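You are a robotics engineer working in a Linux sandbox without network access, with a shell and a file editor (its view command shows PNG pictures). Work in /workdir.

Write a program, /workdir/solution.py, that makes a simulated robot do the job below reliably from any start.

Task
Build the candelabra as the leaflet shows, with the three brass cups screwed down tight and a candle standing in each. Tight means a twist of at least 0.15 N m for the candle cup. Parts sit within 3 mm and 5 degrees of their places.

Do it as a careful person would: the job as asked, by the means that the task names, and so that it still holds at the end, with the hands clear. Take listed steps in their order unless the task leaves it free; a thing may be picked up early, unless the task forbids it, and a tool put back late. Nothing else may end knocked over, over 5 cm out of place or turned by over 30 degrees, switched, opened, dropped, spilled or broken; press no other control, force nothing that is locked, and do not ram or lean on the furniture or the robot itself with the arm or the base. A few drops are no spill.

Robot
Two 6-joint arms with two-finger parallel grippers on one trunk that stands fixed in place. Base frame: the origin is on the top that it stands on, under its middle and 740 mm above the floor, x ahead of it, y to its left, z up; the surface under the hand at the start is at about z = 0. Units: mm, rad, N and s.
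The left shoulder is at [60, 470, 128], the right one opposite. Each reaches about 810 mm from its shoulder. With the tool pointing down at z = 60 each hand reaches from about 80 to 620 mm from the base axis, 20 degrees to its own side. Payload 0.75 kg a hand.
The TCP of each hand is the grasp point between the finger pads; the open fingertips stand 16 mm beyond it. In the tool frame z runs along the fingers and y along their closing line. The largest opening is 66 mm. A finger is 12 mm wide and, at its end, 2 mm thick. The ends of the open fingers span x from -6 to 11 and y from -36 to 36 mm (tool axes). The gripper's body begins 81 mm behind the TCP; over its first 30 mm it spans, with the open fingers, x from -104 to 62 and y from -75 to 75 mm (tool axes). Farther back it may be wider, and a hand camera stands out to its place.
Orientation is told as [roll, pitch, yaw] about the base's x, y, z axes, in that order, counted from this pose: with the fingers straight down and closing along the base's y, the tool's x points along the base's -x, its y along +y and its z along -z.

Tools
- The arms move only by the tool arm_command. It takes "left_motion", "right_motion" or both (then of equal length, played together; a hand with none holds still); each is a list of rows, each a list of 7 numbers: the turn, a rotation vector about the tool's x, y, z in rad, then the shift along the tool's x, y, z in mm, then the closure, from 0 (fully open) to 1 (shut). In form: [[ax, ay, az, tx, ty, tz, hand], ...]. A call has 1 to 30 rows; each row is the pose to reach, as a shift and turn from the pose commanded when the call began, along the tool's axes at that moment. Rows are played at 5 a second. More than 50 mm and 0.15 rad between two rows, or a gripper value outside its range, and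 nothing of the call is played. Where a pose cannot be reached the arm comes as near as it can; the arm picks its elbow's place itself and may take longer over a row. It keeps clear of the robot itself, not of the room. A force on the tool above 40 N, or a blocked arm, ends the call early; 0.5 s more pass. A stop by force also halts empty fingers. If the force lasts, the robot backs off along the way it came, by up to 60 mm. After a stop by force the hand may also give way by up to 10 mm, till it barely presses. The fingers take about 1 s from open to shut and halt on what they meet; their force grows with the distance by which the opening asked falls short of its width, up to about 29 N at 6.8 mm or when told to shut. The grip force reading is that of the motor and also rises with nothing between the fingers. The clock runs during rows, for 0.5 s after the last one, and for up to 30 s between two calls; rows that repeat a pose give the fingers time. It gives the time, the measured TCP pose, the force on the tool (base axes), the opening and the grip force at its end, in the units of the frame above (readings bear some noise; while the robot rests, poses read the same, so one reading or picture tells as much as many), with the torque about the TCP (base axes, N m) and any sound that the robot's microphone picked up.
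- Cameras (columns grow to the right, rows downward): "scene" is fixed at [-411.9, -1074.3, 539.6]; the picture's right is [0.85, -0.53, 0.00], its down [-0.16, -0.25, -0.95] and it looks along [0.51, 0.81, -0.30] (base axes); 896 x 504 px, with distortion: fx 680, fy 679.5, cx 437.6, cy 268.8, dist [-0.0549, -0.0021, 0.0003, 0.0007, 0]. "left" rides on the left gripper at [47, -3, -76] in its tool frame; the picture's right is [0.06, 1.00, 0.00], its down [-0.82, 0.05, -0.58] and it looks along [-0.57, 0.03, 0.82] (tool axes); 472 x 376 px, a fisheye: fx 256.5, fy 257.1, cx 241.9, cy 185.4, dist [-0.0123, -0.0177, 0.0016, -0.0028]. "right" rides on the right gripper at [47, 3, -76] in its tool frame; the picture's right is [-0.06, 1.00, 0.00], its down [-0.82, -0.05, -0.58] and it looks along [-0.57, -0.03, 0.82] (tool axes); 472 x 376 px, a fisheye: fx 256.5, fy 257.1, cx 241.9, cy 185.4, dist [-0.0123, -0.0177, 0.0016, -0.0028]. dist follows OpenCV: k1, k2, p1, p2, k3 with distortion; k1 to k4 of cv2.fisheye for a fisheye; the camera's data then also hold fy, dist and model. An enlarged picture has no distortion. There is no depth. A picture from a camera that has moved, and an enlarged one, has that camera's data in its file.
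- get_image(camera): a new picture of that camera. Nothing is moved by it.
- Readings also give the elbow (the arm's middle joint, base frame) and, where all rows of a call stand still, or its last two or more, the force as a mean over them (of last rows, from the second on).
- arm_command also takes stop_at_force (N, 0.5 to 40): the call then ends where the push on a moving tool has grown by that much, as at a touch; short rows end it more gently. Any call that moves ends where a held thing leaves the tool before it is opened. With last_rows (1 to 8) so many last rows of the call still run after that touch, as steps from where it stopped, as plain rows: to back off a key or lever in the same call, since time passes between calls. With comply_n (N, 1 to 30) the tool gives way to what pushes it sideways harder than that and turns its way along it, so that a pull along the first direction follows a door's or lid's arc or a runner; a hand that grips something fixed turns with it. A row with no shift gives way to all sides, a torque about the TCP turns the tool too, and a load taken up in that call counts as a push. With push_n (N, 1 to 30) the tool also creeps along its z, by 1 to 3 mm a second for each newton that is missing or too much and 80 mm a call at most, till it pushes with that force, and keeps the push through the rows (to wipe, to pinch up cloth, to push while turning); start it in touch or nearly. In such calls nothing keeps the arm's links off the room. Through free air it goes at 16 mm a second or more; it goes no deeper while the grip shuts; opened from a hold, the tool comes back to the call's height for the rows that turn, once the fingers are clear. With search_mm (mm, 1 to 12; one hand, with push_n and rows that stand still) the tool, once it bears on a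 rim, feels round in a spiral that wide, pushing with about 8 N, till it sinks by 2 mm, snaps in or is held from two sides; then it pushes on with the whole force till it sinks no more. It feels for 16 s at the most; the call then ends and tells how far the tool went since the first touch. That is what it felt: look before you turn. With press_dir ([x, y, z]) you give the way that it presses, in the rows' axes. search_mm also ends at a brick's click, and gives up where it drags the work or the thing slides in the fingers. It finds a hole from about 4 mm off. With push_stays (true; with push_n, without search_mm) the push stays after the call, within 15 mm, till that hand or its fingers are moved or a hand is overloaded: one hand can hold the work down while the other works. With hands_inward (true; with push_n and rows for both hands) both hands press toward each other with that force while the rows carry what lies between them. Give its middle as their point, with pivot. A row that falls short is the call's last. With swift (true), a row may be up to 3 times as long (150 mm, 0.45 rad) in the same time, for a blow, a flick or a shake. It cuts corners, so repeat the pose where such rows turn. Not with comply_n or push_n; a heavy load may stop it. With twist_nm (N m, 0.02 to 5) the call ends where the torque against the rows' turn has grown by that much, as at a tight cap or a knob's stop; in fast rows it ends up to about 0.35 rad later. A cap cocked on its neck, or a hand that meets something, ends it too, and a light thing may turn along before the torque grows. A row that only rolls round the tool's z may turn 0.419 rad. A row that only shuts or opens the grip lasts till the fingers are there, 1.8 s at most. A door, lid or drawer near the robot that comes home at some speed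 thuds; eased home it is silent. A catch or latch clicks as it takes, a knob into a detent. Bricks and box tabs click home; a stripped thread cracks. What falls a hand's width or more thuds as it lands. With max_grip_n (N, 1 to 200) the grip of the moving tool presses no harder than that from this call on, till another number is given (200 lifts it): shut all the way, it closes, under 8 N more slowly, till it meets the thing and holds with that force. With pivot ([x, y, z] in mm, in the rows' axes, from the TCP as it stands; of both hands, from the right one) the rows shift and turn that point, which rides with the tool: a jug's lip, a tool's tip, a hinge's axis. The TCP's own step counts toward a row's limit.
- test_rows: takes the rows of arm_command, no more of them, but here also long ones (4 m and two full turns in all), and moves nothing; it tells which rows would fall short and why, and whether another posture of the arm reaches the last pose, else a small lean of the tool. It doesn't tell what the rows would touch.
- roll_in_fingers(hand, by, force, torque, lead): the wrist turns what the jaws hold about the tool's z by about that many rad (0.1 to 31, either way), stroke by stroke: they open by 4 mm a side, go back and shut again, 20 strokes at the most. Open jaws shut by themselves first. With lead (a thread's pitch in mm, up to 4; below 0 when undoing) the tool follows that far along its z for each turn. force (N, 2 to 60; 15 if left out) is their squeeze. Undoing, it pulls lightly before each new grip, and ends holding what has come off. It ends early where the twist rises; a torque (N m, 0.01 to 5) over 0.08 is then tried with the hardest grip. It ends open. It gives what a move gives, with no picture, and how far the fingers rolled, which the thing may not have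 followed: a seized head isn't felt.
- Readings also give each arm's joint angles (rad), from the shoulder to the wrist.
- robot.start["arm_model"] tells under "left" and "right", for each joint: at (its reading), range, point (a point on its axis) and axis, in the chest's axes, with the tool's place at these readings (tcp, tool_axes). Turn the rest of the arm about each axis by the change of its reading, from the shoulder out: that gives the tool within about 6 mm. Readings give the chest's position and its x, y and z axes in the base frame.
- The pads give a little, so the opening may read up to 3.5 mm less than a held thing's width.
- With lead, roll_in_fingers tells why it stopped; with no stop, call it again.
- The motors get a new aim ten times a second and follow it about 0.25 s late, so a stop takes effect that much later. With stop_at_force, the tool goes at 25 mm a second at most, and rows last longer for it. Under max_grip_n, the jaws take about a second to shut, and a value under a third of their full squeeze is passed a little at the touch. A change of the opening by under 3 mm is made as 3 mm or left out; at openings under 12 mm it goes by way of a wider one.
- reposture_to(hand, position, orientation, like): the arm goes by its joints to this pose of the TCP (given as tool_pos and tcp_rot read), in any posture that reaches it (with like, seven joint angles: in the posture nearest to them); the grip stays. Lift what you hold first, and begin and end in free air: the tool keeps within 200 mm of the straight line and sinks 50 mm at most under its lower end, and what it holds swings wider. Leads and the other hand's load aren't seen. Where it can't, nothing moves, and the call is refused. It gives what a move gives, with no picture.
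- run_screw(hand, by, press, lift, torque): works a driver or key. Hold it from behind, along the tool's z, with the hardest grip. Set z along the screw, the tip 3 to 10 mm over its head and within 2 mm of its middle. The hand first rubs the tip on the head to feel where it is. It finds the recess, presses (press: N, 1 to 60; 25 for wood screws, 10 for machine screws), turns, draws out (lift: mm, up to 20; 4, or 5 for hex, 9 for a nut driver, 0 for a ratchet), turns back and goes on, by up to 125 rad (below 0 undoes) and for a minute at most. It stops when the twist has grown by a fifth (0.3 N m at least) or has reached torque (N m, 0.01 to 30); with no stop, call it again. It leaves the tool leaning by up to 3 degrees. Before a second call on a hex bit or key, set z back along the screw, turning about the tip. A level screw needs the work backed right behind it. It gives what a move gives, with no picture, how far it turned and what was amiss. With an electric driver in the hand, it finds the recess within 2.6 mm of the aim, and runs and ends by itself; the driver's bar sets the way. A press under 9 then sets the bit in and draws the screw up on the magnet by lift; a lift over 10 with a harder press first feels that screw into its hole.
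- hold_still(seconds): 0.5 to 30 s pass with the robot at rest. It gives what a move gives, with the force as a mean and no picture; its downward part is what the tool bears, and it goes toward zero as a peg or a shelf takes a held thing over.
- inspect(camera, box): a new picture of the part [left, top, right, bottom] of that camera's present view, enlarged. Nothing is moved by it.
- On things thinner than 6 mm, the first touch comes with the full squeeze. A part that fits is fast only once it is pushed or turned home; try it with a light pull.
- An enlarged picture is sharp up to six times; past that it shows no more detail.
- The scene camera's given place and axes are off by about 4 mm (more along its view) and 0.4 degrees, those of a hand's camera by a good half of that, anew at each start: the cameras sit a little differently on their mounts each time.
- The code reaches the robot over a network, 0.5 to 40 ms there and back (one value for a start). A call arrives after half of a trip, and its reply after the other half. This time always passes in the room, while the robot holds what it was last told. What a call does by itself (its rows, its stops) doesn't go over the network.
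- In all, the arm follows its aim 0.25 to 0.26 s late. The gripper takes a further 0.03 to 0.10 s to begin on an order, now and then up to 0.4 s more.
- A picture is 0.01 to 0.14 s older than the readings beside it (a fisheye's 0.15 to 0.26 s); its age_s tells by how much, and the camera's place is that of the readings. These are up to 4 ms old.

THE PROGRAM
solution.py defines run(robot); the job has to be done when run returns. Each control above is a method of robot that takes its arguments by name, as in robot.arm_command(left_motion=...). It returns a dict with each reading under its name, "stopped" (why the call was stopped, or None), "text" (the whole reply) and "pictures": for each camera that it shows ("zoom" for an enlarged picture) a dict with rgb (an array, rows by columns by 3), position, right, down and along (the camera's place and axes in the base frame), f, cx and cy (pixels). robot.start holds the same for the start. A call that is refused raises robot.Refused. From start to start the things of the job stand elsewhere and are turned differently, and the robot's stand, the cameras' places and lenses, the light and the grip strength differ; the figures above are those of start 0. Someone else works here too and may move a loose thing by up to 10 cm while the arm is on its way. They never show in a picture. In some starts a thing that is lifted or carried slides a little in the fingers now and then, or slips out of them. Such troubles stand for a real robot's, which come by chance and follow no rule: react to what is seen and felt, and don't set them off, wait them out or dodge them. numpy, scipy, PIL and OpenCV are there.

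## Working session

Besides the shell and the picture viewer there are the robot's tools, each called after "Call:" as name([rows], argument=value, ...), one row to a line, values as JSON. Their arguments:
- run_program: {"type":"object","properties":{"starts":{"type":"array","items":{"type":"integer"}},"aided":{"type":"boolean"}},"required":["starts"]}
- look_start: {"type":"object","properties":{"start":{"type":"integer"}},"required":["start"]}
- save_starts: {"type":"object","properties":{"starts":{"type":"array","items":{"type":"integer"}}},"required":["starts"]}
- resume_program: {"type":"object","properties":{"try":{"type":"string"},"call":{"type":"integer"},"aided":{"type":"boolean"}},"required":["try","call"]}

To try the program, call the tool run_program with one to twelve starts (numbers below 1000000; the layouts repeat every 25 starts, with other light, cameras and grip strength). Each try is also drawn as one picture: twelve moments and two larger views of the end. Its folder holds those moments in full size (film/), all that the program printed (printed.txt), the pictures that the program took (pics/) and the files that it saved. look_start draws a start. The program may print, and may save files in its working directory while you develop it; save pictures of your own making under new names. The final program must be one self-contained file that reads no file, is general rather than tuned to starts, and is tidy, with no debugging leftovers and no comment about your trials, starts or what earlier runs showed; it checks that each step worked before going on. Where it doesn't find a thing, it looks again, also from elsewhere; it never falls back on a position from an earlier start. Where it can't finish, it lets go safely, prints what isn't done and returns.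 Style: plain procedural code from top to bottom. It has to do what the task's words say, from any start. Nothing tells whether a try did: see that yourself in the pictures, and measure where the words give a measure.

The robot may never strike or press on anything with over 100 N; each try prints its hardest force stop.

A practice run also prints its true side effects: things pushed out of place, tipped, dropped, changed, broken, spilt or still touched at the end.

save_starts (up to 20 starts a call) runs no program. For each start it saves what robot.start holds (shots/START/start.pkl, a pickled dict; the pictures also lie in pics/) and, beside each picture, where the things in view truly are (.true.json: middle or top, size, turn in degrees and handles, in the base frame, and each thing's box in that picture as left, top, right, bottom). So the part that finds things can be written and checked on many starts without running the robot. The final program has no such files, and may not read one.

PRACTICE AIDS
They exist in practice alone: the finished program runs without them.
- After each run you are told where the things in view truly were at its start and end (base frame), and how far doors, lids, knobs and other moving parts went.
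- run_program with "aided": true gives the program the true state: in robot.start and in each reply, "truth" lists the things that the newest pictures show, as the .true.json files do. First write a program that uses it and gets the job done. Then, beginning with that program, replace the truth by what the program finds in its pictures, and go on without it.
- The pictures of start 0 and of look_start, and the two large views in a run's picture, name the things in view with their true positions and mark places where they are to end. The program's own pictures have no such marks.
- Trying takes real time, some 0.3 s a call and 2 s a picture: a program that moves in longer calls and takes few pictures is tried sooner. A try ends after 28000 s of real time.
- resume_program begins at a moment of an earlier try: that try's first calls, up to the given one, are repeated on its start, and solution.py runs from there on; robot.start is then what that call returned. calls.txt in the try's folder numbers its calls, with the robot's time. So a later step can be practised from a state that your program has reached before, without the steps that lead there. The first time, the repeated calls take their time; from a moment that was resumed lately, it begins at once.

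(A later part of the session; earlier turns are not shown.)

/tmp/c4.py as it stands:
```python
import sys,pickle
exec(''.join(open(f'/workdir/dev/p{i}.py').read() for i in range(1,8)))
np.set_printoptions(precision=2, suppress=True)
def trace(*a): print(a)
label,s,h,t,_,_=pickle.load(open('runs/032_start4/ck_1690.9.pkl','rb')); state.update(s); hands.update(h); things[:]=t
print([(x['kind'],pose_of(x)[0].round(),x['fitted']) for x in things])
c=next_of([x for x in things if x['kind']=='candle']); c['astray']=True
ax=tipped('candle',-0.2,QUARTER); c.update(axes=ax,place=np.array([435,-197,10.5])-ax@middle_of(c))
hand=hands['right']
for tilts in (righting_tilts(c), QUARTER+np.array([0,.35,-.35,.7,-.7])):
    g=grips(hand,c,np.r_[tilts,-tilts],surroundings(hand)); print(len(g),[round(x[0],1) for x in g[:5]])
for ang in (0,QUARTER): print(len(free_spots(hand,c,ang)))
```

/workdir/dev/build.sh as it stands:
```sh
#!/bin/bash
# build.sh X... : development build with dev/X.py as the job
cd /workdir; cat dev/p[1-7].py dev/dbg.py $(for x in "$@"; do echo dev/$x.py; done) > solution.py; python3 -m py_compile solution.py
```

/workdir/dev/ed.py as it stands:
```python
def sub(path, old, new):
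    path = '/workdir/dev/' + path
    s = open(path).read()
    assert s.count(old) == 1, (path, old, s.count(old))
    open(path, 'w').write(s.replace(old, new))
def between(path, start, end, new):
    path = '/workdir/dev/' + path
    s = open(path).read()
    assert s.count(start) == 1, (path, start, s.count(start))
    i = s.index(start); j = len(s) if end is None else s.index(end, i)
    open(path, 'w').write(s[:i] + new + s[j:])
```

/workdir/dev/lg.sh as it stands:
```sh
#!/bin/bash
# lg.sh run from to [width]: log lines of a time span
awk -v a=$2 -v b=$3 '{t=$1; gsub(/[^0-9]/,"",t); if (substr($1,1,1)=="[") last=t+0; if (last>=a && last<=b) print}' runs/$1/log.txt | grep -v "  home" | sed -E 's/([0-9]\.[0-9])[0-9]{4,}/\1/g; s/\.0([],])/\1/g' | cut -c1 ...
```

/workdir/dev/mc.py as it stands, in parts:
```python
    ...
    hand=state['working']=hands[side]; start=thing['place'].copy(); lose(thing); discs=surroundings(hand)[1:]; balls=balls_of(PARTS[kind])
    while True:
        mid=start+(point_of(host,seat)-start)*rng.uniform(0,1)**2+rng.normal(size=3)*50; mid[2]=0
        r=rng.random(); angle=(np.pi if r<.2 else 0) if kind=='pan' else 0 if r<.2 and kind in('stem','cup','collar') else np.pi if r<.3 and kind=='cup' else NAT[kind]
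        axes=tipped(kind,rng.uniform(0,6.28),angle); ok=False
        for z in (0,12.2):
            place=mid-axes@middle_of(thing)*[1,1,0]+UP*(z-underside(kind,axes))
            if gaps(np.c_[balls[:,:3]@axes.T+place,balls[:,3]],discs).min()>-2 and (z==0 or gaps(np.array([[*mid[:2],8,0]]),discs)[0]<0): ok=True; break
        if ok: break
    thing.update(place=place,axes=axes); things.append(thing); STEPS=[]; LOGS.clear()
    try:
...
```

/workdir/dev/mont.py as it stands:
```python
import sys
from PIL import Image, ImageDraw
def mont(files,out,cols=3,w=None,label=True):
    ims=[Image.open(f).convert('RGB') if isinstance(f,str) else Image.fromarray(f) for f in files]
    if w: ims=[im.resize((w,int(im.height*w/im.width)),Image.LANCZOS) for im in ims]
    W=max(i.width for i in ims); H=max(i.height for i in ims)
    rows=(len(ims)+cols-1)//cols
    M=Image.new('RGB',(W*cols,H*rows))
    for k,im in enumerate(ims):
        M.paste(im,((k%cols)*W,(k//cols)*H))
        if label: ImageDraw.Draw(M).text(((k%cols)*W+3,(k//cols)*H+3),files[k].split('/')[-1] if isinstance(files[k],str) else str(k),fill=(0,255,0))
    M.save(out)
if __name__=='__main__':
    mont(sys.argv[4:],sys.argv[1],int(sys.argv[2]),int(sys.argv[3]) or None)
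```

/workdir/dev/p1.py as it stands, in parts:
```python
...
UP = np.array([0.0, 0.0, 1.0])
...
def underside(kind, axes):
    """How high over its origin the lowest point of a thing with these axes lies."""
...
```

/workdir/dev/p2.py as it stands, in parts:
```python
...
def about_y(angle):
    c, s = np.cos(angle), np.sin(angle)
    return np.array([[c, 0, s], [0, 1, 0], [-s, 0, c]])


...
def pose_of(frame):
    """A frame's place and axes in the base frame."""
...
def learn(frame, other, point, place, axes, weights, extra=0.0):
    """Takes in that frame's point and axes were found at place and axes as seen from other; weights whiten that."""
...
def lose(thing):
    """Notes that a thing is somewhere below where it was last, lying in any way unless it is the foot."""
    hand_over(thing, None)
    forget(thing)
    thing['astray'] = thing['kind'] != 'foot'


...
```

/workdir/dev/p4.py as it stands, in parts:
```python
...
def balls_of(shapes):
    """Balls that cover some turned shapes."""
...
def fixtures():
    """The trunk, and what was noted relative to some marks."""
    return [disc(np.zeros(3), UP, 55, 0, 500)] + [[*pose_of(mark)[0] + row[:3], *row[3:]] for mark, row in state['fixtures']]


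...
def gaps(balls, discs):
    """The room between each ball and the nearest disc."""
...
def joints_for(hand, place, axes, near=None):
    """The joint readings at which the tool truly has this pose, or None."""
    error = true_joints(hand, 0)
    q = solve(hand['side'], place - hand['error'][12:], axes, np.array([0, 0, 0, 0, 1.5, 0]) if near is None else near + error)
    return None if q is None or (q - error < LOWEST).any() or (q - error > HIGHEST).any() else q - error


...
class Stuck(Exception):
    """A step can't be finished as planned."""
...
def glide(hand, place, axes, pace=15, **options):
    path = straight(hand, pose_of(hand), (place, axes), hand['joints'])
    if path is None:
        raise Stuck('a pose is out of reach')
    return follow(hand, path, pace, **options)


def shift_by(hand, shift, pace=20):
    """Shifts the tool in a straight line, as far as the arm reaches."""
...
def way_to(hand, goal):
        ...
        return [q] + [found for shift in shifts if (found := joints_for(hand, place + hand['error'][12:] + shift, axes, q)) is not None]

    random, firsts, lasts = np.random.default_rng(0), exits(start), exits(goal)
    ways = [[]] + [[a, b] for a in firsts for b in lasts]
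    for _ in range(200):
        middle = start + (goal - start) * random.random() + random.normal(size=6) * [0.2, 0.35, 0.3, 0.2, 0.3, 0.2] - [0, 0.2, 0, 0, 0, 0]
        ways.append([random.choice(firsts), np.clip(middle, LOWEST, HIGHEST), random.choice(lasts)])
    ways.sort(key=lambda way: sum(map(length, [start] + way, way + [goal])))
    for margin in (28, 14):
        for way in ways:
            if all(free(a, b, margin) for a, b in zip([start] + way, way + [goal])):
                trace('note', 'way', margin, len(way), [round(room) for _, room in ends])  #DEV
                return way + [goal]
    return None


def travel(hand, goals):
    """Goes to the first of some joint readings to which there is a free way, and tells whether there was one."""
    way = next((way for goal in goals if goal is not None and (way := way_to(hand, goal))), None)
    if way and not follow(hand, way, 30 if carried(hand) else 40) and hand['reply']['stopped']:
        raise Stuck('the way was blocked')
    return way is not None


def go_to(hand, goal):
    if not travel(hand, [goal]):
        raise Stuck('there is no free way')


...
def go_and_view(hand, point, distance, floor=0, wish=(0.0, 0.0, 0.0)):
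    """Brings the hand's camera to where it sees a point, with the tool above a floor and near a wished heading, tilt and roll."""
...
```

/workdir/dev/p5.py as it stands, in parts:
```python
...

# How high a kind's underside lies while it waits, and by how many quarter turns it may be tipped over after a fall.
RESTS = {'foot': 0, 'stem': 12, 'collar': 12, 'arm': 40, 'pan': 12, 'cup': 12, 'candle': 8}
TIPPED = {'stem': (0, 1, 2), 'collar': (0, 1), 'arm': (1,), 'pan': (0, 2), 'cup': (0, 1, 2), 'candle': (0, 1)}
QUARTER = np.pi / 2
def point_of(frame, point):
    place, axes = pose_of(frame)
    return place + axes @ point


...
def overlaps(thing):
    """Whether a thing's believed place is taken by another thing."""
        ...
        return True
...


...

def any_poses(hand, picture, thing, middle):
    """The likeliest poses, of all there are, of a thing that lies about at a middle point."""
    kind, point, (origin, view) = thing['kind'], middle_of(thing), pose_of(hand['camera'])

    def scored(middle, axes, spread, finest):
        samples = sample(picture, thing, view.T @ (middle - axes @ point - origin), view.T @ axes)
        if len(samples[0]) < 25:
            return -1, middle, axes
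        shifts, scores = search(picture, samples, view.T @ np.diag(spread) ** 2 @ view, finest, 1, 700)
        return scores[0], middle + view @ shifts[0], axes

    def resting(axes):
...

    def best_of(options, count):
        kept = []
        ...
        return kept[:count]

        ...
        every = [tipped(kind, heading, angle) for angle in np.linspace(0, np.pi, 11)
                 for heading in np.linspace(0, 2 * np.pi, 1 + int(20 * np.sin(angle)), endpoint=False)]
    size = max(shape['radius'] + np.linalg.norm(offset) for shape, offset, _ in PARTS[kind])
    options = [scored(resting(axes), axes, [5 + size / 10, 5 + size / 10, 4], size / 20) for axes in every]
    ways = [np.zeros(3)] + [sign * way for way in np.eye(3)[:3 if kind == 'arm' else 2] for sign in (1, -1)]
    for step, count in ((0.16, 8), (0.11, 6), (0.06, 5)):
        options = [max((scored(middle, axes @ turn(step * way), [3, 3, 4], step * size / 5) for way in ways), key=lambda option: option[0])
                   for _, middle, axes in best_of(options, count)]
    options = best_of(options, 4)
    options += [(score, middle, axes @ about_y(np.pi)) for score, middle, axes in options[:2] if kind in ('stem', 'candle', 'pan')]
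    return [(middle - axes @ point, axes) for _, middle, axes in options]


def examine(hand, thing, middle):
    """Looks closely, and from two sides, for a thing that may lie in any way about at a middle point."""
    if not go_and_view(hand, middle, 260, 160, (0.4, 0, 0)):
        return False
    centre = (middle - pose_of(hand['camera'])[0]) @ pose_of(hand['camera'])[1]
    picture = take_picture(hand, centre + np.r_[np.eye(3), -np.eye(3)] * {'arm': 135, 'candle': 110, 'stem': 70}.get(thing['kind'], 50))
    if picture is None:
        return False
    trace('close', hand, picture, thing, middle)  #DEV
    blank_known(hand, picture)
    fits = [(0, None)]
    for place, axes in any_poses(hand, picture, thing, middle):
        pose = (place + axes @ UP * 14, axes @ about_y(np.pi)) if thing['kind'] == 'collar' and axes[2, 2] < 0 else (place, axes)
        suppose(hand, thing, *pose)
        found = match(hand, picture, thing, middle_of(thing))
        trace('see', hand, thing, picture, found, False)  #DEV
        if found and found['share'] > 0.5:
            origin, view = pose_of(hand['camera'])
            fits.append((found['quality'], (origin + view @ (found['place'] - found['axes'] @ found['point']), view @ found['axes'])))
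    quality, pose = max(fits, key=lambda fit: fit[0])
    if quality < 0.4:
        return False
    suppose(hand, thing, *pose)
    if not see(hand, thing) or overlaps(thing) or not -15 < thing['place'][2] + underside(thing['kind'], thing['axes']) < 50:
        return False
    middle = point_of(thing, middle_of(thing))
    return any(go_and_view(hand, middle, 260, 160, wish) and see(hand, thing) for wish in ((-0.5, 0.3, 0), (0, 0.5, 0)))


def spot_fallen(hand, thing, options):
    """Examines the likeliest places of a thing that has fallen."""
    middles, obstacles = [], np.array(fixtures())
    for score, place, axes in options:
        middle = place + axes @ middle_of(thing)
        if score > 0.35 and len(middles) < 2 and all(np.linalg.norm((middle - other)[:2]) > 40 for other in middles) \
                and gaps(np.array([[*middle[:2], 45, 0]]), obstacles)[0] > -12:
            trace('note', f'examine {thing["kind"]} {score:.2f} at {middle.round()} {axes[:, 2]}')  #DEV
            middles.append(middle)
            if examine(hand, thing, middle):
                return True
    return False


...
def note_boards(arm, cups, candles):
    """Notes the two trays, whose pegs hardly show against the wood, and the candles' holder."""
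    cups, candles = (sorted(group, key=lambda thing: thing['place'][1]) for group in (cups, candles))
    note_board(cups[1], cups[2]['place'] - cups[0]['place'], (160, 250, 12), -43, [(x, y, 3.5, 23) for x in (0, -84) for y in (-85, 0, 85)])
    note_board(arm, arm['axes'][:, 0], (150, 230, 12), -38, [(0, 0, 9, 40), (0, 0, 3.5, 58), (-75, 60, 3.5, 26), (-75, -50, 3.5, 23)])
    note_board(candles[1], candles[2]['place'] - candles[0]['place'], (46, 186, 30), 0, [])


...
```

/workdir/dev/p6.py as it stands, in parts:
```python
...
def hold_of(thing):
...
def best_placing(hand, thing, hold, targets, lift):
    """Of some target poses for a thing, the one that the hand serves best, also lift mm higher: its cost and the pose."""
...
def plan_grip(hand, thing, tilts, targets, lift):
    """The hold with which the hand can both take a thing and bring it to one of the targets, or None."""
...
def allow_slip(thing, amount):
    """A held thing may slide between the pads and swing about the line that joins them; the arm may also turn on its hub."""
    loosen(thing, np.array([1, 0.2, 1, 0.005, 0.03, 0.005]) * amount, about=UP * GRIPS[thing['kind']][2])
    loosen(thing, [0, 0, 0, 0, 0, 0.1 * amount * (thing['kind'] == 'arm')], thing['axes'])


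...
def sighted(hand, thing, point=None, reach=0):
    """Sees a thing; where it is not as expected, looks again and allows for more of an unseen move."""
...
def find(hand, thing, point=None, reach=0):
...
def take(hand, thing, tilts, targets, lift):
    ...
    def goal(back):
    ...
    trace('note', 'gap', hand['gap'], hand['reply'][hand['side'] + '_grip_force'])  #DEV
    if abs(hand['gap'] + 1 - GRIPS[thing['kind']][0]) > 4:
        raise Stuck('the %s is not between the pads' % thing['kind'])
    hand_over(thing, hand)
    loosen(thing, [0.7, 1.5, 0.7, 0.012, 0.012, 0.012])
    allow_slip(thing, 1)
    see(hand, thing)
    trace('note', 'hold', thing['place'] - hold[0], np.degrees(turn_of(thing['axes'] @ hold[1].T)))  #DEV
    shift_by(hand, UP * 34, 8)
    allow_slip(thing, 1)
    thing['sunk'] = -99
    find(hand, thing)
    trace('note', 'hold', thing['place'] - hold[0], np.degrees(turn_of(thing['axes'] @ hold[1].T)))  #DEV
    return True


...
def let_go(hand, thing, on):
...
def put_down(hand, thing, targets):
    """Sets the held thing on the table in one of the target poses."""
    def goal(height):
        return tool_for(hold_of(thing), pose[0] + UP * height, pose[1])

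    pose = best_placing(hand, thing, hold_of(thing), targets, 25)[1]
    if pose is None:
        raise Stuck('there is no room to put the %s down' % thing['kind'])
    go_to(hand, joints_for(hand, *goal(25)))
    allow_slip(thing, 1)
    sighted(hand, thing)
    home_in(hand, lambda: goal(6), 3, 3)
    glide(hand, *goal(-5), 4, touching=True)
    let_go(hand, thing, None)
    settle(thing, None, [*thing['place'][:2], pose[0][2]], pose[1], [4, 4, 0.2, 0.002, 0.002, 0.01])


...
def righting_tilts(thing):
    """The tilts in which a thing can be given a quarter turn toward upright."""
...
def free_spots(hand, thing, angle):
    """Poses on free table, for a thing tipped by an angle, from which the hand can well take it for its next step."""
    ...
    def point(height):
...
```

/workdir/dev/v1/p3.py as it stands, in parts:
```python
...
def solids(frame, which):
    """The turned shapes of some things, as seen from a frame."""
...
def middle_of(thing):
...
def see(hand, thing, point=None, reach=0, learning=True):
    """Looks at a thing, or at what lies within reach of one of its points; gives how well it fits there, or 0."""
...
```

```bash
cd /workdir; R=runs/032_start4; python3 dev/mont.py dev/a.png 3 400 $R/v460.jpg $R/v461.jpg $R/v480.jpg; cat >> /tmp/c4.py <<'EOF'
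for ang,tilts in ((0,righting_tilts(c)),(QUARTER, QUARTER+np.array([0,.35,-.35,.7,-.7]))):
    print(plan_grip(hand,c,np.r_[tilts,-tilts],free_spots(hand,c,ang),25))
EOF
python3 /tmp/c4.py | tail -9; grep -n "hand does not get" $R/log.txt | head
```

```text
50
('note', 'grip candle q1 cost 4.1', np.float64(55.62253229215061))
(array([45.04,  0.  , 39.89]), array([[-0.56,  0.  , -0.83],
       [ 0.  ,  1.  ,  0.  ],
       [ 0.83,  0.  , -0.56]]))
('note', 'grip candle q1 cost 4.9', np.float64(90.0))
(array([58. ,  0. ,  6.9]), array([[-0.,  0., -1.],
       [ 0.,  1.,  0.],
       [ 1.,  0., -0.]]))
```

View /workdir/dev/a.png

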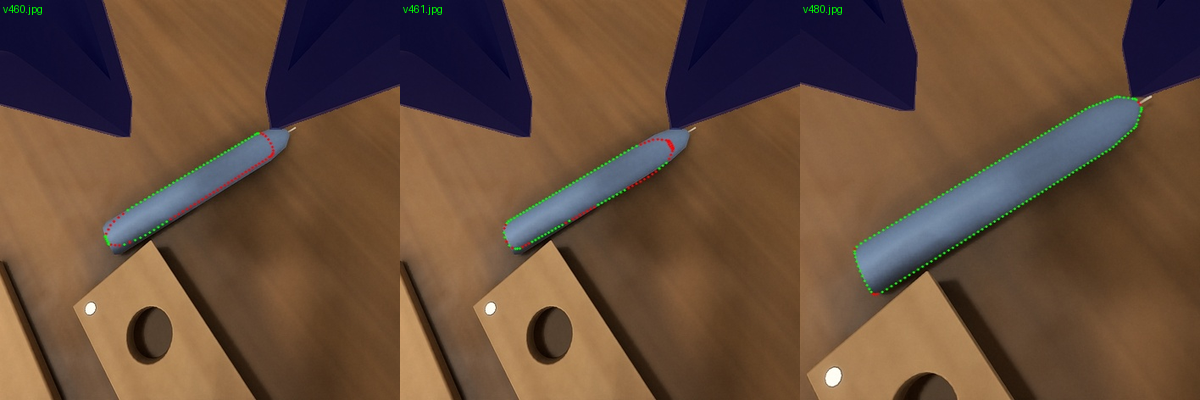

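```bash
cd /workdir; python3 - <<'EOF'
import sys; sys.path.insert(0,'/workdir/dev')
from ed import *
# fallen things
sub('p5.py', """    options = best_of(options, 4)
    options += [(score, middle, axes @ about_y(np.pi)) for score, middle, axes in options[:2] if kind in ('stem', 'candle', 'pan')]
""", """    options = [(0, middle, likely)] + best_of(options, 4)
    options += [(score, middle, axes @ about_y(np.pi)) for score, middle, axes in options[:3] if kind in ('stem', 'candle', 'pan')]
""")
sub('p5.py', """def any_poses(hand, picture, thing, middle):
    \"\"\"The likeliest poses, of all there are, of a thing that lies about at a middle point.\"\"\"""", """def any_poses(hand, picture, thing, middle, likely):
    \"\"\"The likeliest poses, of all there are, of a thing that lies about at a middle point, perhaps with the likely axes.\"\"\"""")
sub('p5.py', """    options = [(0, middle, likely)] + best_of(options, 4)
""", """    options = [scored(resting(likely), likely, [5, 5, 2], 1)] + best_of(options, 4)
""")
sub('p5.py', """def examine(hand, thing, middle):""", """def lies_well(thing):
    \"\"\"Tells whether a fallen thing that was just seen is at a likely height; where it touches the table or a tray, takes that in.\"\"\"
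    lowest = min(balls_of(solids(None, [thing])), key=lambda ball: ball[2] - ball[3])
    ground = TRAY * (gaps(np.array([[*lowest[:2], TRAY / 2, 0]]), np.array(fixtures()))[0] < -5)
    height = thing['place'][2] + underside(thing['kind'], thing['axes']) - ground
    if -15 < height < 3:
        learn(thing, None, np.zeros(3), thing['place'] - UP * height, thing['axes'], np.eye(1, 6, 2) / 0.7)
    return -15 < height < 50


def examine(hand, thing, middle, likely):""")
sub('p5.py', "any_poses(hand, picture, thing, middle):\n        pose", "any_poses(hand, picture, thing, middle, likely):\n        pose")
sub('p5.py', """    if not see(hand, thing) or overlaps(thing) or not -15 < thing['place'][2] + underside(thing['kind'], thing['axes']) < 50:
        return False
    middle = point_of(thing, middle_of(thing))
    return any(go_and_view(hand, middle, 260, 160, wish) and see(hand, thing) for wish in ((-0.5, 0.3, 0), (0, 0.5, 0)))
""", """    if not see(hand, thing) or overlaps(thing):
        return False
    middle = point_of(thing, middle_of(thing))
    return any(go_and_view(hand, middle, 260, 160, wish) and see(hand, thing) for wish in ((-0.5, 0.3, 0), (0, 0.5, 0))) and lies_well(thing)
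""")
sub('p5.py', "if examine(hand, thing, middle):", "if examine(hand, thing, middle, axes):")
sub('p5.py', """RESTS = {'foot': 0, 'stem': 12, 'collar': 12, 'arm': 40, 'pan': 12, 'cup': 12, 'candle': 8}""", """TRAY = 12
RESTS = {'foot': 0, 'stem': TRAY, 'collar': TRAY, 'arm': 40, 'pan': TRAY, 'cup': TRAY, 'candle': 8}""")
sub('p5.py', "# How high a kind's underside lies while it waits, and by", "# How thick the trays are, how high a kind's underside lies while it waits, and by")
sub('p5.py', "(160, 250, 12)", "(160, 250, TRAY)")
sub('p5.py', "(150, 230, 12)", "(150, 230, TRAY)")
# ways
sub('p4.py', "for margin in (28, 14):", "for margin in (28, 14, 8):")
sub('p6.py', """    pose = best_placing(hand, thing, hold_of(thing), targets, 25)[1]
    if pose is None:
        raise Stuck('there is no room to put the %s down' % thing['kind'])
    go_to(hand, joints_for(hand, *goal(25)))
    allow_slip(thing, 1)
""", """    while True:
        pose = best_placing(hand, thing, hold_of(thing), targets, 25)[1]
        if pose is None:
            raise Stuck('there is no room to put the %s down' % thing['kind'])
        if travel(hand, [joints_for(hand, *goal(25))]):
            break
        targets = [target for target in targets if np.linalg.norm(target[0] - pose[0]) > 35]
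    allow_slip(thing, 1)
""")
sub('p6.py', "0.1 * amount * (thing['kind'] == 'arm')]", "0.1 * min(amount, 2) * (thing['kind'] == 'arm')]")
sub('p6.py', """    shift_by(hand, UP * 34, 8)
    allow_slip(thing, 1)
    thing['sunk'] = -99
    find(hand, thing)
""", """    gripped = pose_of(hand)[0]
    shift_by(hand, UP * 34, 8)
    allow_slip(thing, 1)
    thing['sunk'] = -99
    if not sighted(hand, thing):
        shift_by(hand, gripped + UP * 6 - pose_of(hand)[0], 4)
        let_go(hand, thing, None)
        lose(thing)
        raise Stuck('the %s has slid in the fingers' % thing['kind'])
""")
EOF
grep -n "def shift_by" -A8 dev/p4.py | head -3
```

```text
233:def shift_by(hand, shift, pace=20):
234-    """Shifts the tool in a straight line, as far as the arm reaches."""
235-    place, axes = pose_of(hand)
```

```bash
cd /workdir; python3 - <<'EOF'
import sys; sys.path.insert(0,'/workdir/dev')
from ed import *
sub('p6.py', "    gripped = pose_of(hand)[0]\n", "    tcp, tool = pose_of(hand)\n")
sub('p6.py', "        shift_by(hand, gripped + UP * 6 - pose_of(hand)[0], 4)\n", "        glide(hand, tcp + UP * 4, tool, 4, touching=True, stop_at_force=15)\n")
EOF
bash dev/build.sh x1; cat dev/x1.py | head -3
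```

```text
def run(robot):
```

Call:
run_program(starts=[46,47,48,49,50,51,53,56,58,59], aided=true)

```text
start 46: the program ran to its end; ended at 1118 s after 950 calls; force stops 0; side effects: none; picture: runs/033_start46/film.png
truly, at the start (base frame, mm): candelabra foot middle [243.0, 82.0, 83.0], turned -87.0 degrees; china stem middle [245.0, -250.0, 50.0], turned 180.0 degrees; brass collar middle [257.0, -378.0, 19.0], turned 155.0 degrees; brass arm middle [320.0, -310.0, 42.0], turned -90.0 degrees; drip pan middle [248.0, 435.0, 19.0], turned 180.0 degrees; dinner candle middle [415.0, -285.0, 78.0], turned 180.0 degrees; drip pan middle [271.0, 362.0, 19.0], turned -176.0 degrees; dinner candle middle [415.0, -345.0, 78.0], turned 180.0 degrees; drip pan middle [248.0, 265.0, 19.0], turned 180.0 degrees; dinner candle middle [415.0, -405.0, 78.0], turned 180.0 degrees; candle cup middle [332.0, 435.0, 30.0], turned 180.0 degrees; candle cup middle [332.0, 350.0, 30.0], turned 180.0 degrees; candle cup middle [332.0, 265.0, 30.0], turned 180.0 degrees; leaflet middle [642.0, 240.0, 133.0], turned -86.0 degrees
truly, at the end (base frame, mm): candelabra foot middle [269.0, 50.0, 83.0], turned -97.0 degrees; china stem middle [269.0, 51.0, 72.0], turned -50.0 degrees; brass collar middle [269.0, 50.0, 116.0], turned -65.0 degrees; brass arm middle [269.0, 49.0, 125.0], turned 21.0 degrees; drip pan middle [353.0, 82.0, 143.0], turned 74.0 degrees; dinner candle middle [353.0, 81.0, 227.0], turned -51.0 degrees; drip pan middle [185.0, 17.0, 143.0], turned 16.0 degrees; dinner candle middle [269.0, 50.0, 243.0], turned -51.0 degrees; drip pan middle [269.0, 50.0, 159.0], turned -177.0 degrees; dinner candle middle [185.0, 17.0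, 227.0], turned -25.0 degrees; candle cup middle [353.0, 82.0, 160.0], turned -169.0 degrees; candle cup middle [185.0, 17.0, 160.0], turned -170.0 degrees; candle cup middle [269.0, 50.0, 176.0], turned 165.0 degrees; jar medallion middle [210.0, 650.0, 16.0], turned -90.0 degrees; brass bridge middle [120.0, 650.0, 24.0], turned -90.0 degrees
DONE

start 47: the program ran to its end; ended at 1121 s after 949 calls; force stops 0; side effects: none; picture: runs/033_start47/film.png
truly, at the start (base frame, mm): candelabra foot middle [225.0, 110.0, 83.0], turned -69.0 degrees; china stem middle [245.0, -250.0, 50.0], turned 180.0 degrees; brass collar middle [274.0, -376.0, 19.0], turned 162.0 degrees; brass arm middle [320.0, -310.0, 42.0], turned -90.0 degrees; drip pan middle [248.0, 435.0, 19.0], turned 180.0 degrees; dinner candle middle [415.0, -285.0, 78.0], turned 180.0 degrees; drip pan middle [248.0, 350.0, 19.0], turned 173.0 degrees; dinner candle middle [415.0, -345.0, 78.0], turned 180.0 degrees; drip pan middle [248.0, 265.0, 19.0], turned 180.0 degrees; dinner candle middle [415.0, -405.0, 78.0], turned 180.0 degrees; candle cup middle [332.0, 435.0, 30.0], turned 180.0 degrees; candle cup middle [332.0, 350.0, 30.0], turned 180.0 degrees; candle cup middle [332.0, 265.0, 30.0], turned 180.0 degrees; leaflet middle [599.0, 296.0, 133.0], turned -76.0 degrees
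truly, at the end (base frame, mm): candelabra foot middle [254.0, 41.0, 83.0], turned -65.0 degrees; china stem middle [254.0, 42.0, 72.0], turned -44.0 degrees; brass collar middle [254.0, 42.0, 116.0], turned -84.0 degrees; brass arm middle [254.0, 42.0, 125.0], turned 28.0 degrees; drip pan middle [334.0, 83.0, 143.0], turned -76.0 degrees; dinner candle middle [334.0, 84.0, 227.0], turned -52.0 degrees; drip pan middle [175.0, -1.0, 143.0], turned -3.0 degrees; dinner candle middle [254.0, 41.0, 243.0], turned -37.0 degrees; drip pan middle [255.0, 41.0, 159.0], turned -130.0 degrees; dinner candle middle [175.0, 0.0, 227.0], turned -26.0 degrees; candle cup middle [334.0, 84.0, 160.0], turned -162.0 degrees; candle cup middle [175.0, 0.0, 160.0], turned -162.0 degrees; candle cup middle [254.0, 41.0, 176.0], turned -104.0 degrees; jar medallion middle [210.0, 650.0, 16.0], turned -90.0 degrees; leaflet middle [599.0, 296.0, 133.0], turned -76.0 degrees
DONE

start 48: the program ran to its end; ended at 1173 s after 967 calls; force stops 0; side effects: none; picture: runs/033_start48/film.png
truly, at the start (base frame, mm): candelabra foot middle [262.0, 125.0, 83.0], turned -85.0 degrees; china stem middle [245.0, -200.0, 50.0], turned 180.0 degrees; brass collar middle [265.0, -258.0, 19.0], turned -156.0 degrees; brass arm middle [320.0, -260.0, 42.0], turned -90.0 degrees; drip pan middle [248.0, 485.0, 19.0], turned 180.0 degrees; dinner candle middle [415.0, -235.0, 78.0], turned 180.0 degrees; drip pan middle [248.0, 400.0, 19.0], turned 180.0 degrees; dinner candle middle [415.0, -295.0, 78.0], turned 180.0 degrees; drip pan middle [273.0, 311.0, 19.0], turned -176.0 degrees; dinner candle middle [415.0, -355.0, 78.0], turned 180.0 degrees; candle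 cup middle [332.0, 485.0, 30.0], turned 180.0 degrees; candle cup middle [332.0, 400.0, 30.0], turned 180.0 degrees; candle cup middle [332.0, 315.0, 30.0], turned 180.0 degrees; leaflet middle [559.0, 385.0, 133.0], turned -80.0 degrees
truly, at the end (base frame, mm): candelabra foot middle [267.0, 42.0, 83.0], turned -88.0 degrees; china stem middle [267.0, 41.0, 72.0], turned -49.0 degrees; brass collar middle [267.0, 42.0, 116.0], turned -34.0 degrees; brass arm middle [267.0, 42.0, 125.0], turned 19.0 degrees; drip pan middle [351.0, 71.0, 143.0], turned 117.0 degrees; dinner candle middle [352.0, 71.0, 227.0], turned -47.0 degrees; drip pan middle [182.0, 12.0, 143.0], turned 26.0 degrees; dinner candle middle [267.0, 41.0, 243.0], turned -37.0 degrees; drip pan middle [267.0, 41.0, 159.0], turned -146.0 degrees; dinner candle middle [181.0, 12.0, 227.0], turned -26.0 degrees; candle cup middle [352.0, 71.0, 160.0], turned -159.0 degrees; candle cup middle [181.0, 13.0, 160.0], turned -174.0 degrees; candle cup middle [267.0, 42.0, 176.0], turned -119.0 degrees; leaflet middle [559.0, 385.0, 133.0], turned -80.0 degrees; jar medallion middle [210.0, 700.0, 16.0], turned -90.0 degrees
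Setback: the collar is not where it was expected
DONE

start 49: the program ran to its end; ended at 1166 s after 1032 calls; force stops 0; side effects: none; picture: runs/033_start49/film.png
truly, at the start (base frame, mm): candelabra foot middle [239.0, 133.0, 83.0], turned -85.0 degrees; china stem middle [245.0, -200.0, 50.0], turned 180.0 degrees; brass collar middle [248.0, -269.0, 19.0], turned 178.0 degrees; brass arm middle [320.0, -260.0, 42.0], turned -90.0 degrees; drip pan middle [248.0, 485.0, 19.0], turned 180.0 degrees; dinner candle middle [415.0, -235.0, 78.0], turned 180.0 degrees; drip pan middle [272.0, 413.0, 19.0], turned -172.0 degrees; dinner candle middle [415.0, -295.0, 78.0], turned 180.0 degrees; drip pan middle [271.0, 338.0, 19.0], turned -175.0 degrees; dinner candle middle [415.0, -355.0, 78.0], turned 180.0 degrees; candle cup middle [332.0, 485.0, 30.0], turned 180.0 degrees; candle cup middle [332.0, 400.0, 30.0], turned 180.0 degrees; candle cup middle [332.0, 315.0, 30.0], turned 180.0 degrees; leaflet middle [573.0, 386.0, 133.0], turned -99.0 degrees
truly, at the end (base frame, mm): candelabra foot middle [261.0, 46.0, 83.0], turned -82.0 degrees; china stem middle [261.0, 46.0, 72.0], turned 119.0 degrees; brass collar middle [262.0, 46.0, 116.0], turned 133.0 degrees; brass arm middle [262.0, 46.0, 125.0], turned -158.0 degrees; drip pan middle [179.0, 12.0, 143.0], turned 171.0 degrees; dinner candle middle [345.0, 79.0, 227.0], turned -51.0 degrees; drip pan middle [346.0, 81.0, 143.0], turned -102.0 degrees; dinner candle middle [262.0, 45.0, 243.0], turned -52.0 degrees; drip pan middle [261.0, 46.0, 159.0], turned 13.0 degrees; dinner candle middle [178.0, 12.0, 227.0], turned 154.0 degrees; candle cup middle [178.0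, 12.0, 160.0], turned 167.0 degrees; candle cup middle [345.0, 80.0, 160.0], turned -141.0 degrees; candle cup middle [261.0, 46.0, 176.0], turned -170.0 degrees; leaflet middle [573.0, 386.0, 133.0], turned -99.0 degrees; jar medallion middle [210.0, 700.0, 16.0], turned -90.0 degrees
DONE

start 50: the program ran to its end; ended at 1199 s after 1008 calls; force stops 0; side effects: none; picture: runs/033_start50/film.png
truly, at the start (base frame, mm): candelabra foot middle [242.0, 92.0, 83.0], turned -114.0 degrees; china stem middle [195.0, -250.0, 50.0], turned 180.0 degrees; brass collar middle [204.0, -384.0, 19.0], turned -177.0 degrees; brass arm middle [270.0, -310.0, 42.0], turned -90.0 degrees; drip pan middle [219.0, 449.0, 19.0], turned -179.0 degrees; dinner candle middle [365.0, -285.0, 78.0], turned 180.0 degrees; drip pan middle [224.0, 374.0, 19.0], turned 176.0 degrees; dinner candle middle [365.0, -345.0, 78.0], turned 180.0 degrees; drip pan middle [215.0, 304.0, 19.0], turned 178.0 degrees; dinner candle middle [365.0, -405.0, 78.0], turned 180.0 degrees; candle cup middle [282.0, 435.0, 30.0], turned 180.0 degrees; candle cup middle [282.0, 350.0, 30.0], turned 180.0 degrees; candle cup middle [282.0, 265.0, 30.0], turned 180.0 degrees; leaflet middle [441.0, 364.0, 133.0], turned -90.0 degrees
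truly, at the end (base frame, mm): candelabra foot middle [264.0, 49.0, 83.0], turned -108.0 degrees; china stem middle [265.0, 50.0, 72.0], turned -118.0 degrees; brass collar middle [265.0, 50.0, 116.0], turned -22.0 degrees; brass arm middle [264.0, 49.0, 125.0], turned 21.0 degrees; drip pan middle [349.0, 80.0, 143.0], turned -6.0 degrees; dinner candle middle [348.0, 81.0, 227.0], turned -64.0 degrees; drip pan middle [180.0, 17.0, 143.0], turned -154.0 degrees; dinner candle middle [264.0, 49.0, 243.0], turned -53.0 degrees; drip pan middle [264.0, 49.0, 159.0], turned 91.0 degrees; dinner candle middle [180.0, 16.0, 227.0], turned -26.0 degrees; candle cup middle [348.0, 81.0, 160.0], turned 152.0 degrees; candle cup middle [180.0, 17.0, 160.0], turned 165.0 degrees; candle cup middle [264.0, 49.0, 176.0], turned -103.0 degrees; leaflet middle [441.0, 364.0, 133.0], turned -90.0 degrees; brass bridge middle [70.0, 650.0, 24.0], turned -90.0 degrees
DONE

start 51: the program ran to its end; ended at 1152 s after 1014 calls; force stops 0; side effects: none; picture: runs/033_start51/film.png
truly, at the start (base frame, mm): candelabra foot middle [298.0, 180.0, 83.0], turned -75.0 degrees; china stem middle [245.0, -200.0, 50.0], turned 180.0 degrees; brass collar middle [261.0, -255.0, 19.0], turned -178.0 degrees; brass arm middle [320.0, -260.0, 42.0], turned -90.0 degrees; drip pan middle [269.0, 472.0, 19.0], turned -174.0 degrees; dinner candle middle [415.0, -235.0, 78.0], turned 180.0 degrees; drip pan middle [248.0, 400.0, 19.0], turned 180.0 degrees; dinner candle middle [415.0, -295.0, 78.0], turned 180.0 degrees; drip pan middle [248.0, 315.0, 19.0], turned 180.0 degrees; dinner candle middle [415.0, -355.0, 78.0], turned 180.0 degrees; candle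 cup middle [332.0, 485.0, 30.0], turned 180.0 degrees; candle cup middle [332.0, 400.0, 30.0], turned 180.0 degrees; candle cup middle [332.0, 315.0, 30.0], turned 180.0 degrees; leaflet middle [571.0, 378.0, 133.0], turned -109.0 degrees
truly, at the end (base frame, mm): candelabra foot middle [264.0, 43.0, 83.0], turned -82.0 degrees; china stem middle [264.0, 42.0, 72.0], turned 129.0 degrees; brass collar middle [264.0, 43.0, 116.0], turned -68.0 degrees; brass arm middle [264.0, 43.0, 125.0], turned -158.0 degrees; drip pan middle [180.0, 9.0, 143.0], turned -129.0 degrees; dinner candle middle [347.0, 77.0, 227.0], turned -52.0 degrees; drip pan middle [347.0, 76.0, 143.0], turned -13.0 degrees; dinner candle middle [264.0, 43.0, 243.0], turned -53.0 degrees; drip pan middle [264.0, 42.0, 159.0], turned 140.0 degrees; dinner candle middle [181.0, 9.0, 227.0], turned 155.0 degrees; candle cup middle [181.0, 8.0, 160.0], turned -165.0 degrees; candle cup middle [347.0, 77.0, 160.0], turned 149.0 degrees; candle cup middle [264.0, 43.0, 176.0], turned -89.0 degrees; leaflet middle [571.0, 378.0, 133.0], turned -109.0 degrees; jar medallion middle [210.0, 700.0, 16.0], turned -90.0 degrees
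DONE

start 53: the program ran to its end; ended at 1189 s after 1047 calls; force stops 0; side effects: none; picture: runs/033_start53/film.png
truly, at the start (base frame, mm): candelabra foot middle [268.0, 102.0, 83.0], turned -89.0 degrees; china stem middle [245.0, -250.0, 50.0], turned 180.0 degrees; brass collar middle [264.0, -322.0, 19.0], turned 175.0 degrees; brass arm middle [320.0, -310.0, 42.0], turned -90.0 degrees; drip pan middle [248.0, 435.0, 19.0], turned 180.0 degrees; dinner candle middle [415.0, -285.0, 78.0], turned 180.0 degrees; drip pan middle [248.0, 350.0, 19.0], turned 180.0 degrees; dinner candle middle [415.0, -345.0, 78.0], turned 180.0 degrees; drip pan middle [248.0, 265.0, 19.0], turned 180.0 degrees; dinner candle middle [415.0, -405.0, 78.0], turned 180.0 degrees; candle cup middle [332.0, 435.0, 30.0], turned 180.0 degrees; candle cup middle [332.0, 350.0, 30.0], turned 180.0 degrees; candle cup middle [332.0, 265.0, 30.0], turned 180.0 degrees; leaflet middle [588.0, 347.0, 133.0], turned -75.0 degrees
truly, at the end (base frame, mm): candelabra foot middle [260.0, 41.0, 83.0], turned -76.0 degrees; china stem middle [260.0, 42.0, 72.0], turned 155.0 degrees; brass collar middle [260.0, 41.0, 116.0], turned -77.0 degrees; brass arm middle [260.0, 41.0, 125.0], turned -159.0 degrees; drip pan middle [175.0, 10.0, 143.0], turned -114.0 degrees; dinner candle middle [344.0, 73.0, 227.0], turned -52.0 degrees; drip pan middle [345.0, 72.0, 143.0], turned 118.0 degrees; dinner candle middle [260.0, 41.0, 243.0], turned -52.0 degrees; drip pan middle [260.0, 40.0, 159.0], turned -156.0 degrees; dinner candle middle [176.0, 9.0, 227.0], turned 154.0 degrees; candle cup middle [176.0, 10.0, 160.0], turned -177.0 degrees; candle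 cup middle [344.0, 73.0, 160.0], turned -133.0 degrees; candle cup middle [260.0, 41.0, 176.0], turned -132.0 degrees; jar medallion middle [210.0, 650.0, 16.0], turned -90.0 degrees; leaflet middle [588.0, 347.0, 133.0], turned -75.0 degrees
Setback: the foot is not where it was expected
DONE

start 56: the program ran to its end; ended at 1192 s after 1039 calls; force stops 0; side effects: none; picture: runs/033_start56/film.png
truly, at the start (base frame, mm): candelabra foot middle [246.0, 92.0, 83.0], turned -109.0 degrees; china stem middle [245.0, -250.0, 50.0], turned 180.0 degrees; brass collar middle [275.0, -328.0, 19.0], turned 174.0 degrees; brass arm middle [320.0, -310.0, 42.0], turned -90.0 degrees; drip pan middle [248.0, 435.0, 19.0], turned 180.0 degrees; dinner candle middle [415.0, -285.0, 78.0], turned 180.0 degrees; drip pan middle [248.0, 350.0, 19.0], turned 180.0 degrees; dinner candle middle [415.0, -345.0, 78.0], turned 180.0 degrees; drip pan middle [273.0, 266.0, 19.0], turned -178.0 degrees; dinner candle middle [415.0, -405.0, 78.0], turned 180.0 degrees; candle cup middle [332.0, 435.0, 30.0], turned 180.0 degrees; candle cup middle [332.0, 350.0, 30.0], turned 180.0 degrees; candle cup middle [332.0, 265.0, 30.0], turned 180.0 degrees; leaflet middle [655.0, 305.0, 133.0], turned -93.0 degrees
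truly, at the end (base frame, mm): candelabra foot middle [266.0, 42.0, 83.0], turned -102.0 degrees; china stem middle [266.0, 42.0, 72.0], turned -101.0 degrees; brass collar middle [266.0, 42.0, 116.0], turned -121.0 degrees; brass arm middle [266.0, 42.0, 125.0], turned 23.0 degrees; drip pan middle [348.0, 76.0, 143.0], turned 76.0 degrees; dinner candle middle [349.0, 77.0, 227.0], turned -64.0 degrees; drip pan middle [184.0, 7.0, 143.0], turned 95.0 degrees; dinner candle middle [266.0, 42.0, 243.0], turned -38.0 degrees; drip pan middle [267.0, 41.0, 159.0], turned -122.0 degrees; dinner candle middle [184.0, 6.0, 227.0], turned -27.0 degrees; candle cup middle [349.0, 77.0, 160.0], turned -146.0 degrees; candle cup middle [183.0, 6.0, 160.0], turned -151.0 degrees; candle cup middle [266.0, 42.0, 176.0], turned -147.0 degrees; jar medallion middle [210.0, 650.0, 16.0], turned -90.0 degrees
Setback: the foot is not where it was expected
DONE

start 58: the program ran to its end; ended at 1236 s after 1079 calls; force stops 0; side effects: none; picture: runs/033_start58/film.png
truly, at the start (base frame, mm): candelabra foot middle [314.0, 151.0, 83.0], turned -119.0 degrees; china stem middle [245.0, -200.0, 50.0], turned 180.0 degrees; brass collar middle [267.0, -316.0, 19.0], turned -174.0 degrees; brass arm middle [320.0, -260.0, 42.0], turned -90.0 degrees; drip pan middle [270.0, 472.0, 19.0], turned 179.0 degrees; dinner candle middle [415.0, -235.0, 78.0], turned 180.0 degrees; drip pan middle [272.0, 384.0, 19.0], turned -175.0 degrees; dinner candle middle [415.0, -295.0, 78.0], turned 180.0 degrees; drip pan middle [248.0, 315.0, 19.0], turned 180.0 degrees; dinner candle middle [415.0, -355.0, 78.0], turned 180.0 degrees; candle cup middle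 [332.0, 485.0, 30.0], turned 180.0 degrees; candle cup middle [332.0, 400.0, 30.0], turned 180.0 degrees; candle cup middle [332.0, 315.0, 30.0], turned 180.0 degrees; leaflet middle [617.0, 386.0, 133.0], turned -100.0 degrees
truly, at the end (base frame, mm): candelabra foot middle [279.0, 55.0, 83.0], turned -138.0 degrees; china stem middle [279.0, 56.0, 72.0], turned 70.0 degrees; brass collar middle [279.0, 56.0, 116.0], turned -84.0 degrees; brass arm middle [279.0, 56.0, 125.0], turned 22.0 degrees; drip pan middle [362.0, 89.0, 143.0], turned 69.0 degrees; dinner candle middle [363.0, 89.0, 227.0], turned -63.0 degrees; drip pan middle [196.0, 23.0, 143.0], turned 175.0 degrees; dinner candle middle [279.0, 55.0, 243.0], turned -52.0 degrees; drip pan middle [279.0, 56.0, 159.0], turned -79.0 degrees; dinner candle middle [196.0, 21.0, 227.0], turned 153.0 degrees; candle cup middle [363.0, 89.0, 160.0], turned -166.0 degrees; candle cup middle [195.0, 22.0, 160.0], turned 145.0 degrees; candle cup middle [279.0, 55.0, 176.0], turned 56.0 degrees; leaflet middle [617.0, 386.0, 133.0], turned -100.0 degrees; jar medallion middle [210.0, 700.0, 16.0], turned -90.0 degrees
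Setback: the cup slipped out of the fingers
DONE

start 59: the program ran to its end; ended at 1127 s after 939 calls; force stops 0; side effects: none; picture: runs/033_start59/film.png
truly, at the start (base frame, mm): candelabra foot middle [276.0, 135.0, 83.0], turned -90.0 degrees; china stem middle [245.0, -250.0, 50.0], turned 180.0 degrees; brass collar middle [258.0, -346.0, 19.0], turned 178.0 degrees; brass arm middle [320.0, -310.0, 42.0], turned -90.0 degrees; drip pan middle [248.0, 435.0, 19.0], turned 180.0 degrees; dinner candle middle [415.0, -285.0, 78.0], turned 180.0 degrees; drip pan middle [248.0, 350.0, 19.0], turned 180.0 degrees; dinner candle middle [415.0, -345.0, 78.0], turned 180.0 degrees; drip pan middle [273.0, 259.0, 19.0], turned 175.0 degrees; dinner candle middle [415.0, -405.0, 78.0], turned 180.0 degrees; candle cup middle [332.0, 435.0, 30.0], turned 180.0 degrees; candle cup middle [332.0, 350.0, 30.0], turned 180.0 degrees; candle cup middle [332.0, 265.0, 30.0], turned 180.0 degrees; leaflet middle [622.0, 244.0, 133.0], turned -86.0 degrees
truly, at the end (base frame, mm): candelabra foot middle [259.0, 48.0, 83.0], turned -114.0 degrees; china stem middle [260.0, 48.0, 72.0], turned 96.0 degrees; brass collar middle [259.0, 48.0, 116.0], turned 171.0 degrees; brass arm middle [260.0, 48.0, 125.0], turned 18.0 degrees; drip pan middle [345.0, 76.0, 143.0], turned 83.0 degrees; dinner candle middle [345.0, 76.0, 227.0], turned -64.0 degrees; drip pan middle [174.0, 19.0, 143.0], turned 2.0 degrees; dinner candle middle [259.0, 48.0, 243.0], turned -53.0 degrees; drip pan middle [260.0, 48.0, 159.0], turned -119.0 degrees; dinner candle middle [174.0, 19.0, 227.0], turned -25.0 degrees; candle cup middle [345.0, 76.0,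 160.0], turned -164.0 degrees; candle cup middle [174.0, 19.0, 160.0], turned -136.0 degrees; candle cup middle [259.0, 48.0, 176.0], turned -122.0 degrees; jar medallion middle [210.0, 650.0, 16.0], turned -90.0 degrees; brass bridge middle [120.0, 650.0, 24.0], turned -90.0 degrees
DONE
```

```bash
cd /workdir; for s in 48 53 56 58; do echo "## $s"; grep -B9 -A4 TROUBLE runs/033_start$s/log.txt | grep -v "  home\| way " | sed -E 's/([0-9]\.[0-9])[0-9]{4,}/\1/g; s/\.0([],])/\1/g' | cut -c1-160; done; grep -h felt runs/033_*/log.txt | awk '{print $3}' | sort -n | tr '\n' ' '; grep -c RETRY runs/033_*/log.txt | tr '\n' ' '
```

```text
## 48
[192]   offset [  -1.9    2.4 -134.3] [-0.1  0.2] [2.8, 6.5, -0.2]
[196]  see#69 r foot ok q0.74 s1 sh0.7 mv[ 1.  -0.1 -1.4][ 0.1 -0.  -0.1] d167 err[-4.6  3.3 -0. ] true[262, 39, 83] tilt0/0 yaw-82.0
[196]  see#70 r stem ok q0.74 s1 sh0.9 mv[-0.1 -0.3 -1. ][0. 0. 0.] d132 err[-5.3  3.2 -0.5] true[262, 38, 72] tilt0/0 yaw-44.0
[196] placed stem [ 0.1 -0.3 -0.4] [0. 0.] True
[196] grip collar q0 cost 1.8 17.1
[204]  see#71 r collar NO q0.01 s0 sh1.0 mv[ 0.1  0.  -0. ][0. 0. 0.] d159 err[-6.7 77.4 -0. ] true[266, -334, 19] tilt0/0 yaw-155.0
[204]  see#72 r collar NO q0.01 s0 sh1.0 mv[-0.6 -0.2 -0.1][-0. -0. -0.] d159 err[-6.7 77.4 -0. ] true[266, -334, 19] tilt0/0 yaw-155.0
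[204]  see#73 r collar NO q0.01 s5 sh1.0 mv[-12.6 -13.9 -17.3][-0. -0. -0.] d148 err[-6.7 77.4 -0. ] true[266, -334, 19] tilt0/0 yaw-155.0
[204] TROUBLE the collar is not where it was expected
[214]  see#74 r foot ok q0.78 s0 sh1.0 mv[ 0.3 -0.6 -0.2][0. 0. 0.] d329 err[-5.3  1.8 -0. ] true[262, 39, 83] tilt0/0 yaw-82.0
## 53
[133]  see#51 r foot ok q0.81 s1 sh1.0 mv[ 9.8 -4.9 -5.3][0.  0.1 0.1] d325 err[ 6.9  2.7 -0. ] true[255, 41, 83] tilt0/0 yaw-85.0
[136]  see#52 r foot NO q0.03 s0 sh1.0 mv[-0.   0.2  0.1][-0.  0. -0.] d287 err[59.6 -2.7 -0. ] true[195, 43, 83] tilt0/0 yaw-86.0
[139]  see#53 r foot NO q0.02 s0 sh1.0 mv[ 0.3 -0.4 -0.2][0. 0. 0.] d284 err[59.6 -2.7 -0. ] true[195, 43, 83] tilt0/0 yaw-86.0
[139]  see#54 r foot NO q0.02 s0 sh1.0 mv[ 0.3 -0.3 -0.1][ 0.  0. -0.] d284 err[59.6 -2.7 -0. ] true[195, 43, 83] tilt0/0 yaw-86.0
[139]  see#55 r foot NO q0.03 s0 sh1.0 mv[-0.2  1.9  1.6][-0.  0.  0.] d285 err[59.6 -2.7 -0. ] true[195, 43, 83] tilt0/0 yaw-86.0
[139]  see#56 r foot NO q0.11 s11 sh1.0 mv[ 35.2  -0.  -16.8][ 0.2 -0.1 -0.2] d273 err[59.6 -2.7 -0. ] true[195, 43, 83] tilt0/0 yaw-86.0
[139] TROUBLE the foot is not where it was expected
[153] try foot 1.07 at [202.  44.  -1.] [ 0. -0.  1.]
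## 56
[95]  see#41 r candle ok q0.94 s1 sh0.7 mv[0.9 1.  0.6][ 0. -0. -0.] d270 err[ 2.5 -4.4  0. ] true[415, -285, 78] tilt0/0 yaw180.0
[95]  see#42 r candle ok q0.96 s1 sh1.0 mv[-0.2 -0.7  1.1][ 0. -0. -0.] d244 err[ 0.6 -4.7  0.9] true[415, -405, 78] tilt0/0 yaw180.0
[95]  see#43 r candle ok q0.95 s1 sh1.0 mv[-0.3 -0.6  1. ][0. 0. 0.] d250 err[ 0.8 -4.2  1.1] true[415, -345, 78] tilt0/0 yaw180.0
[101] grip foot q0 cost 1.9 11.4
[109]  see#44 l foot NO q0.01 s0 sh0.9 mv[0.3 0.1 0.1][-0.  0.  0.] d257 err[ 76.3 -26.4  -0.1] true[166, 119, 83] tilt0/0 yaw-108.0
[109]  see#45 l foot NO q0.02 s1 sh0.9 mv[-3.8 -1.3 -1.3][0. 0. 0.] d256 err[ 76.3 -26.4  -0.1] true[166, 119, 83] tilt0/0 yaw-108.0
[109]  see#46 l foot NO q0.04 s7 sh0.8 mv[-26.2 -11.2 -11.7][-0. -0. -0.] d254 err[ 76.3 -26.4  -0.1] true[166, 119, 83] tilt0/0 yaw-108.0
[109] TROUBLE the foot is not where it was expected
[118] try foot 0.98 at [162. 119.  -0.] [-0. -0.  1.]
[118]  see#47 l foot ok q0.87 s0 sh1.0 mv[ 0.5 -1.   1.2][-0.   0.1  0.1] d420 err[-4.3 -0.5 -0. ] true[166, 119, 83] tilt0/0 yaw-108.0
## 58
[423]  see#162 l cup ok q0.88 s0 sh1.0 mv[-0.1 -0.3  0.1][-0.  0.  0.] d119 err[ -6.2 -10.1   3.6] true[332, 315, 30] tilt0/0 yaw180.0
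[425]  see#163 l cup ok q0.87 s1 sh1.0 mv[ 0.2 -0.5  0.3][-0.  0.  0.] d95 err[ -6.2 -10.1   3.4] true[332, 315, 30] tilt0/0 yaw180.0
[427] gap 28.3 21.3
[427]  see#164 l cup ok q0.84 s0 sh1.0 mv[-0.3 -0.6 -0.2][-0.  -0.2 -0.1] d95 err[-6.  -9.5  3.5] true[332, 315, 30] tilt0/0 yaw179.0
[427] hold [ 0.  -0.   1.1] [ 0.3 -0.  -0.4]
[430] !! stopped in row 7 (left hand): the held thing left the tool; the commanded pose is now the measured one | 
[430] TROUBLE the cup slipped out of the fingers
[440]  see#165 l foot ok q0.79 s0 sh1.0 mv[-0.2 -0.5 -0.9][-0.1 -0.  -0. ] d330 err[-11.6  -9.5  -0. ] true[277, 54, 83] tilt0/0 yaw-135.0
[440]  see#166 l arm ok q0.52 s1 sh0.9 mv[-0.1 -0.6  0.1][ 0.1 -0.3  0.1] d229 err[-12.7  -8.7  -0.1] true[278, 54, 125] tilt0/0 yaw26.0
0.206 0.234 0.258 0.271 0.274 0.274 0.274 0.276 0.276 0.277 0.277 0.279 0.279 0.281 0.283 0.284 0.285 0.285 0.288 0.293 0.293 0.293 0.296 0.304 0.304 0.304 0.305 0.305 0.306 0.314 0.317 0.320 runs/033_start46/log.txt:0 runs/033_start47/log.txt:3 runs/033_start48/log.txt:0 runs/033_start49/log.txt:0 runs/033_start50/log.txt:1 runs/033_start51/log.txt:1 runs/033_start53/log.txt:1 runs/033_start56/log.txt:2 runs/033_start58/log.txt:2 runs/033_start59/log.txt:0 
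```

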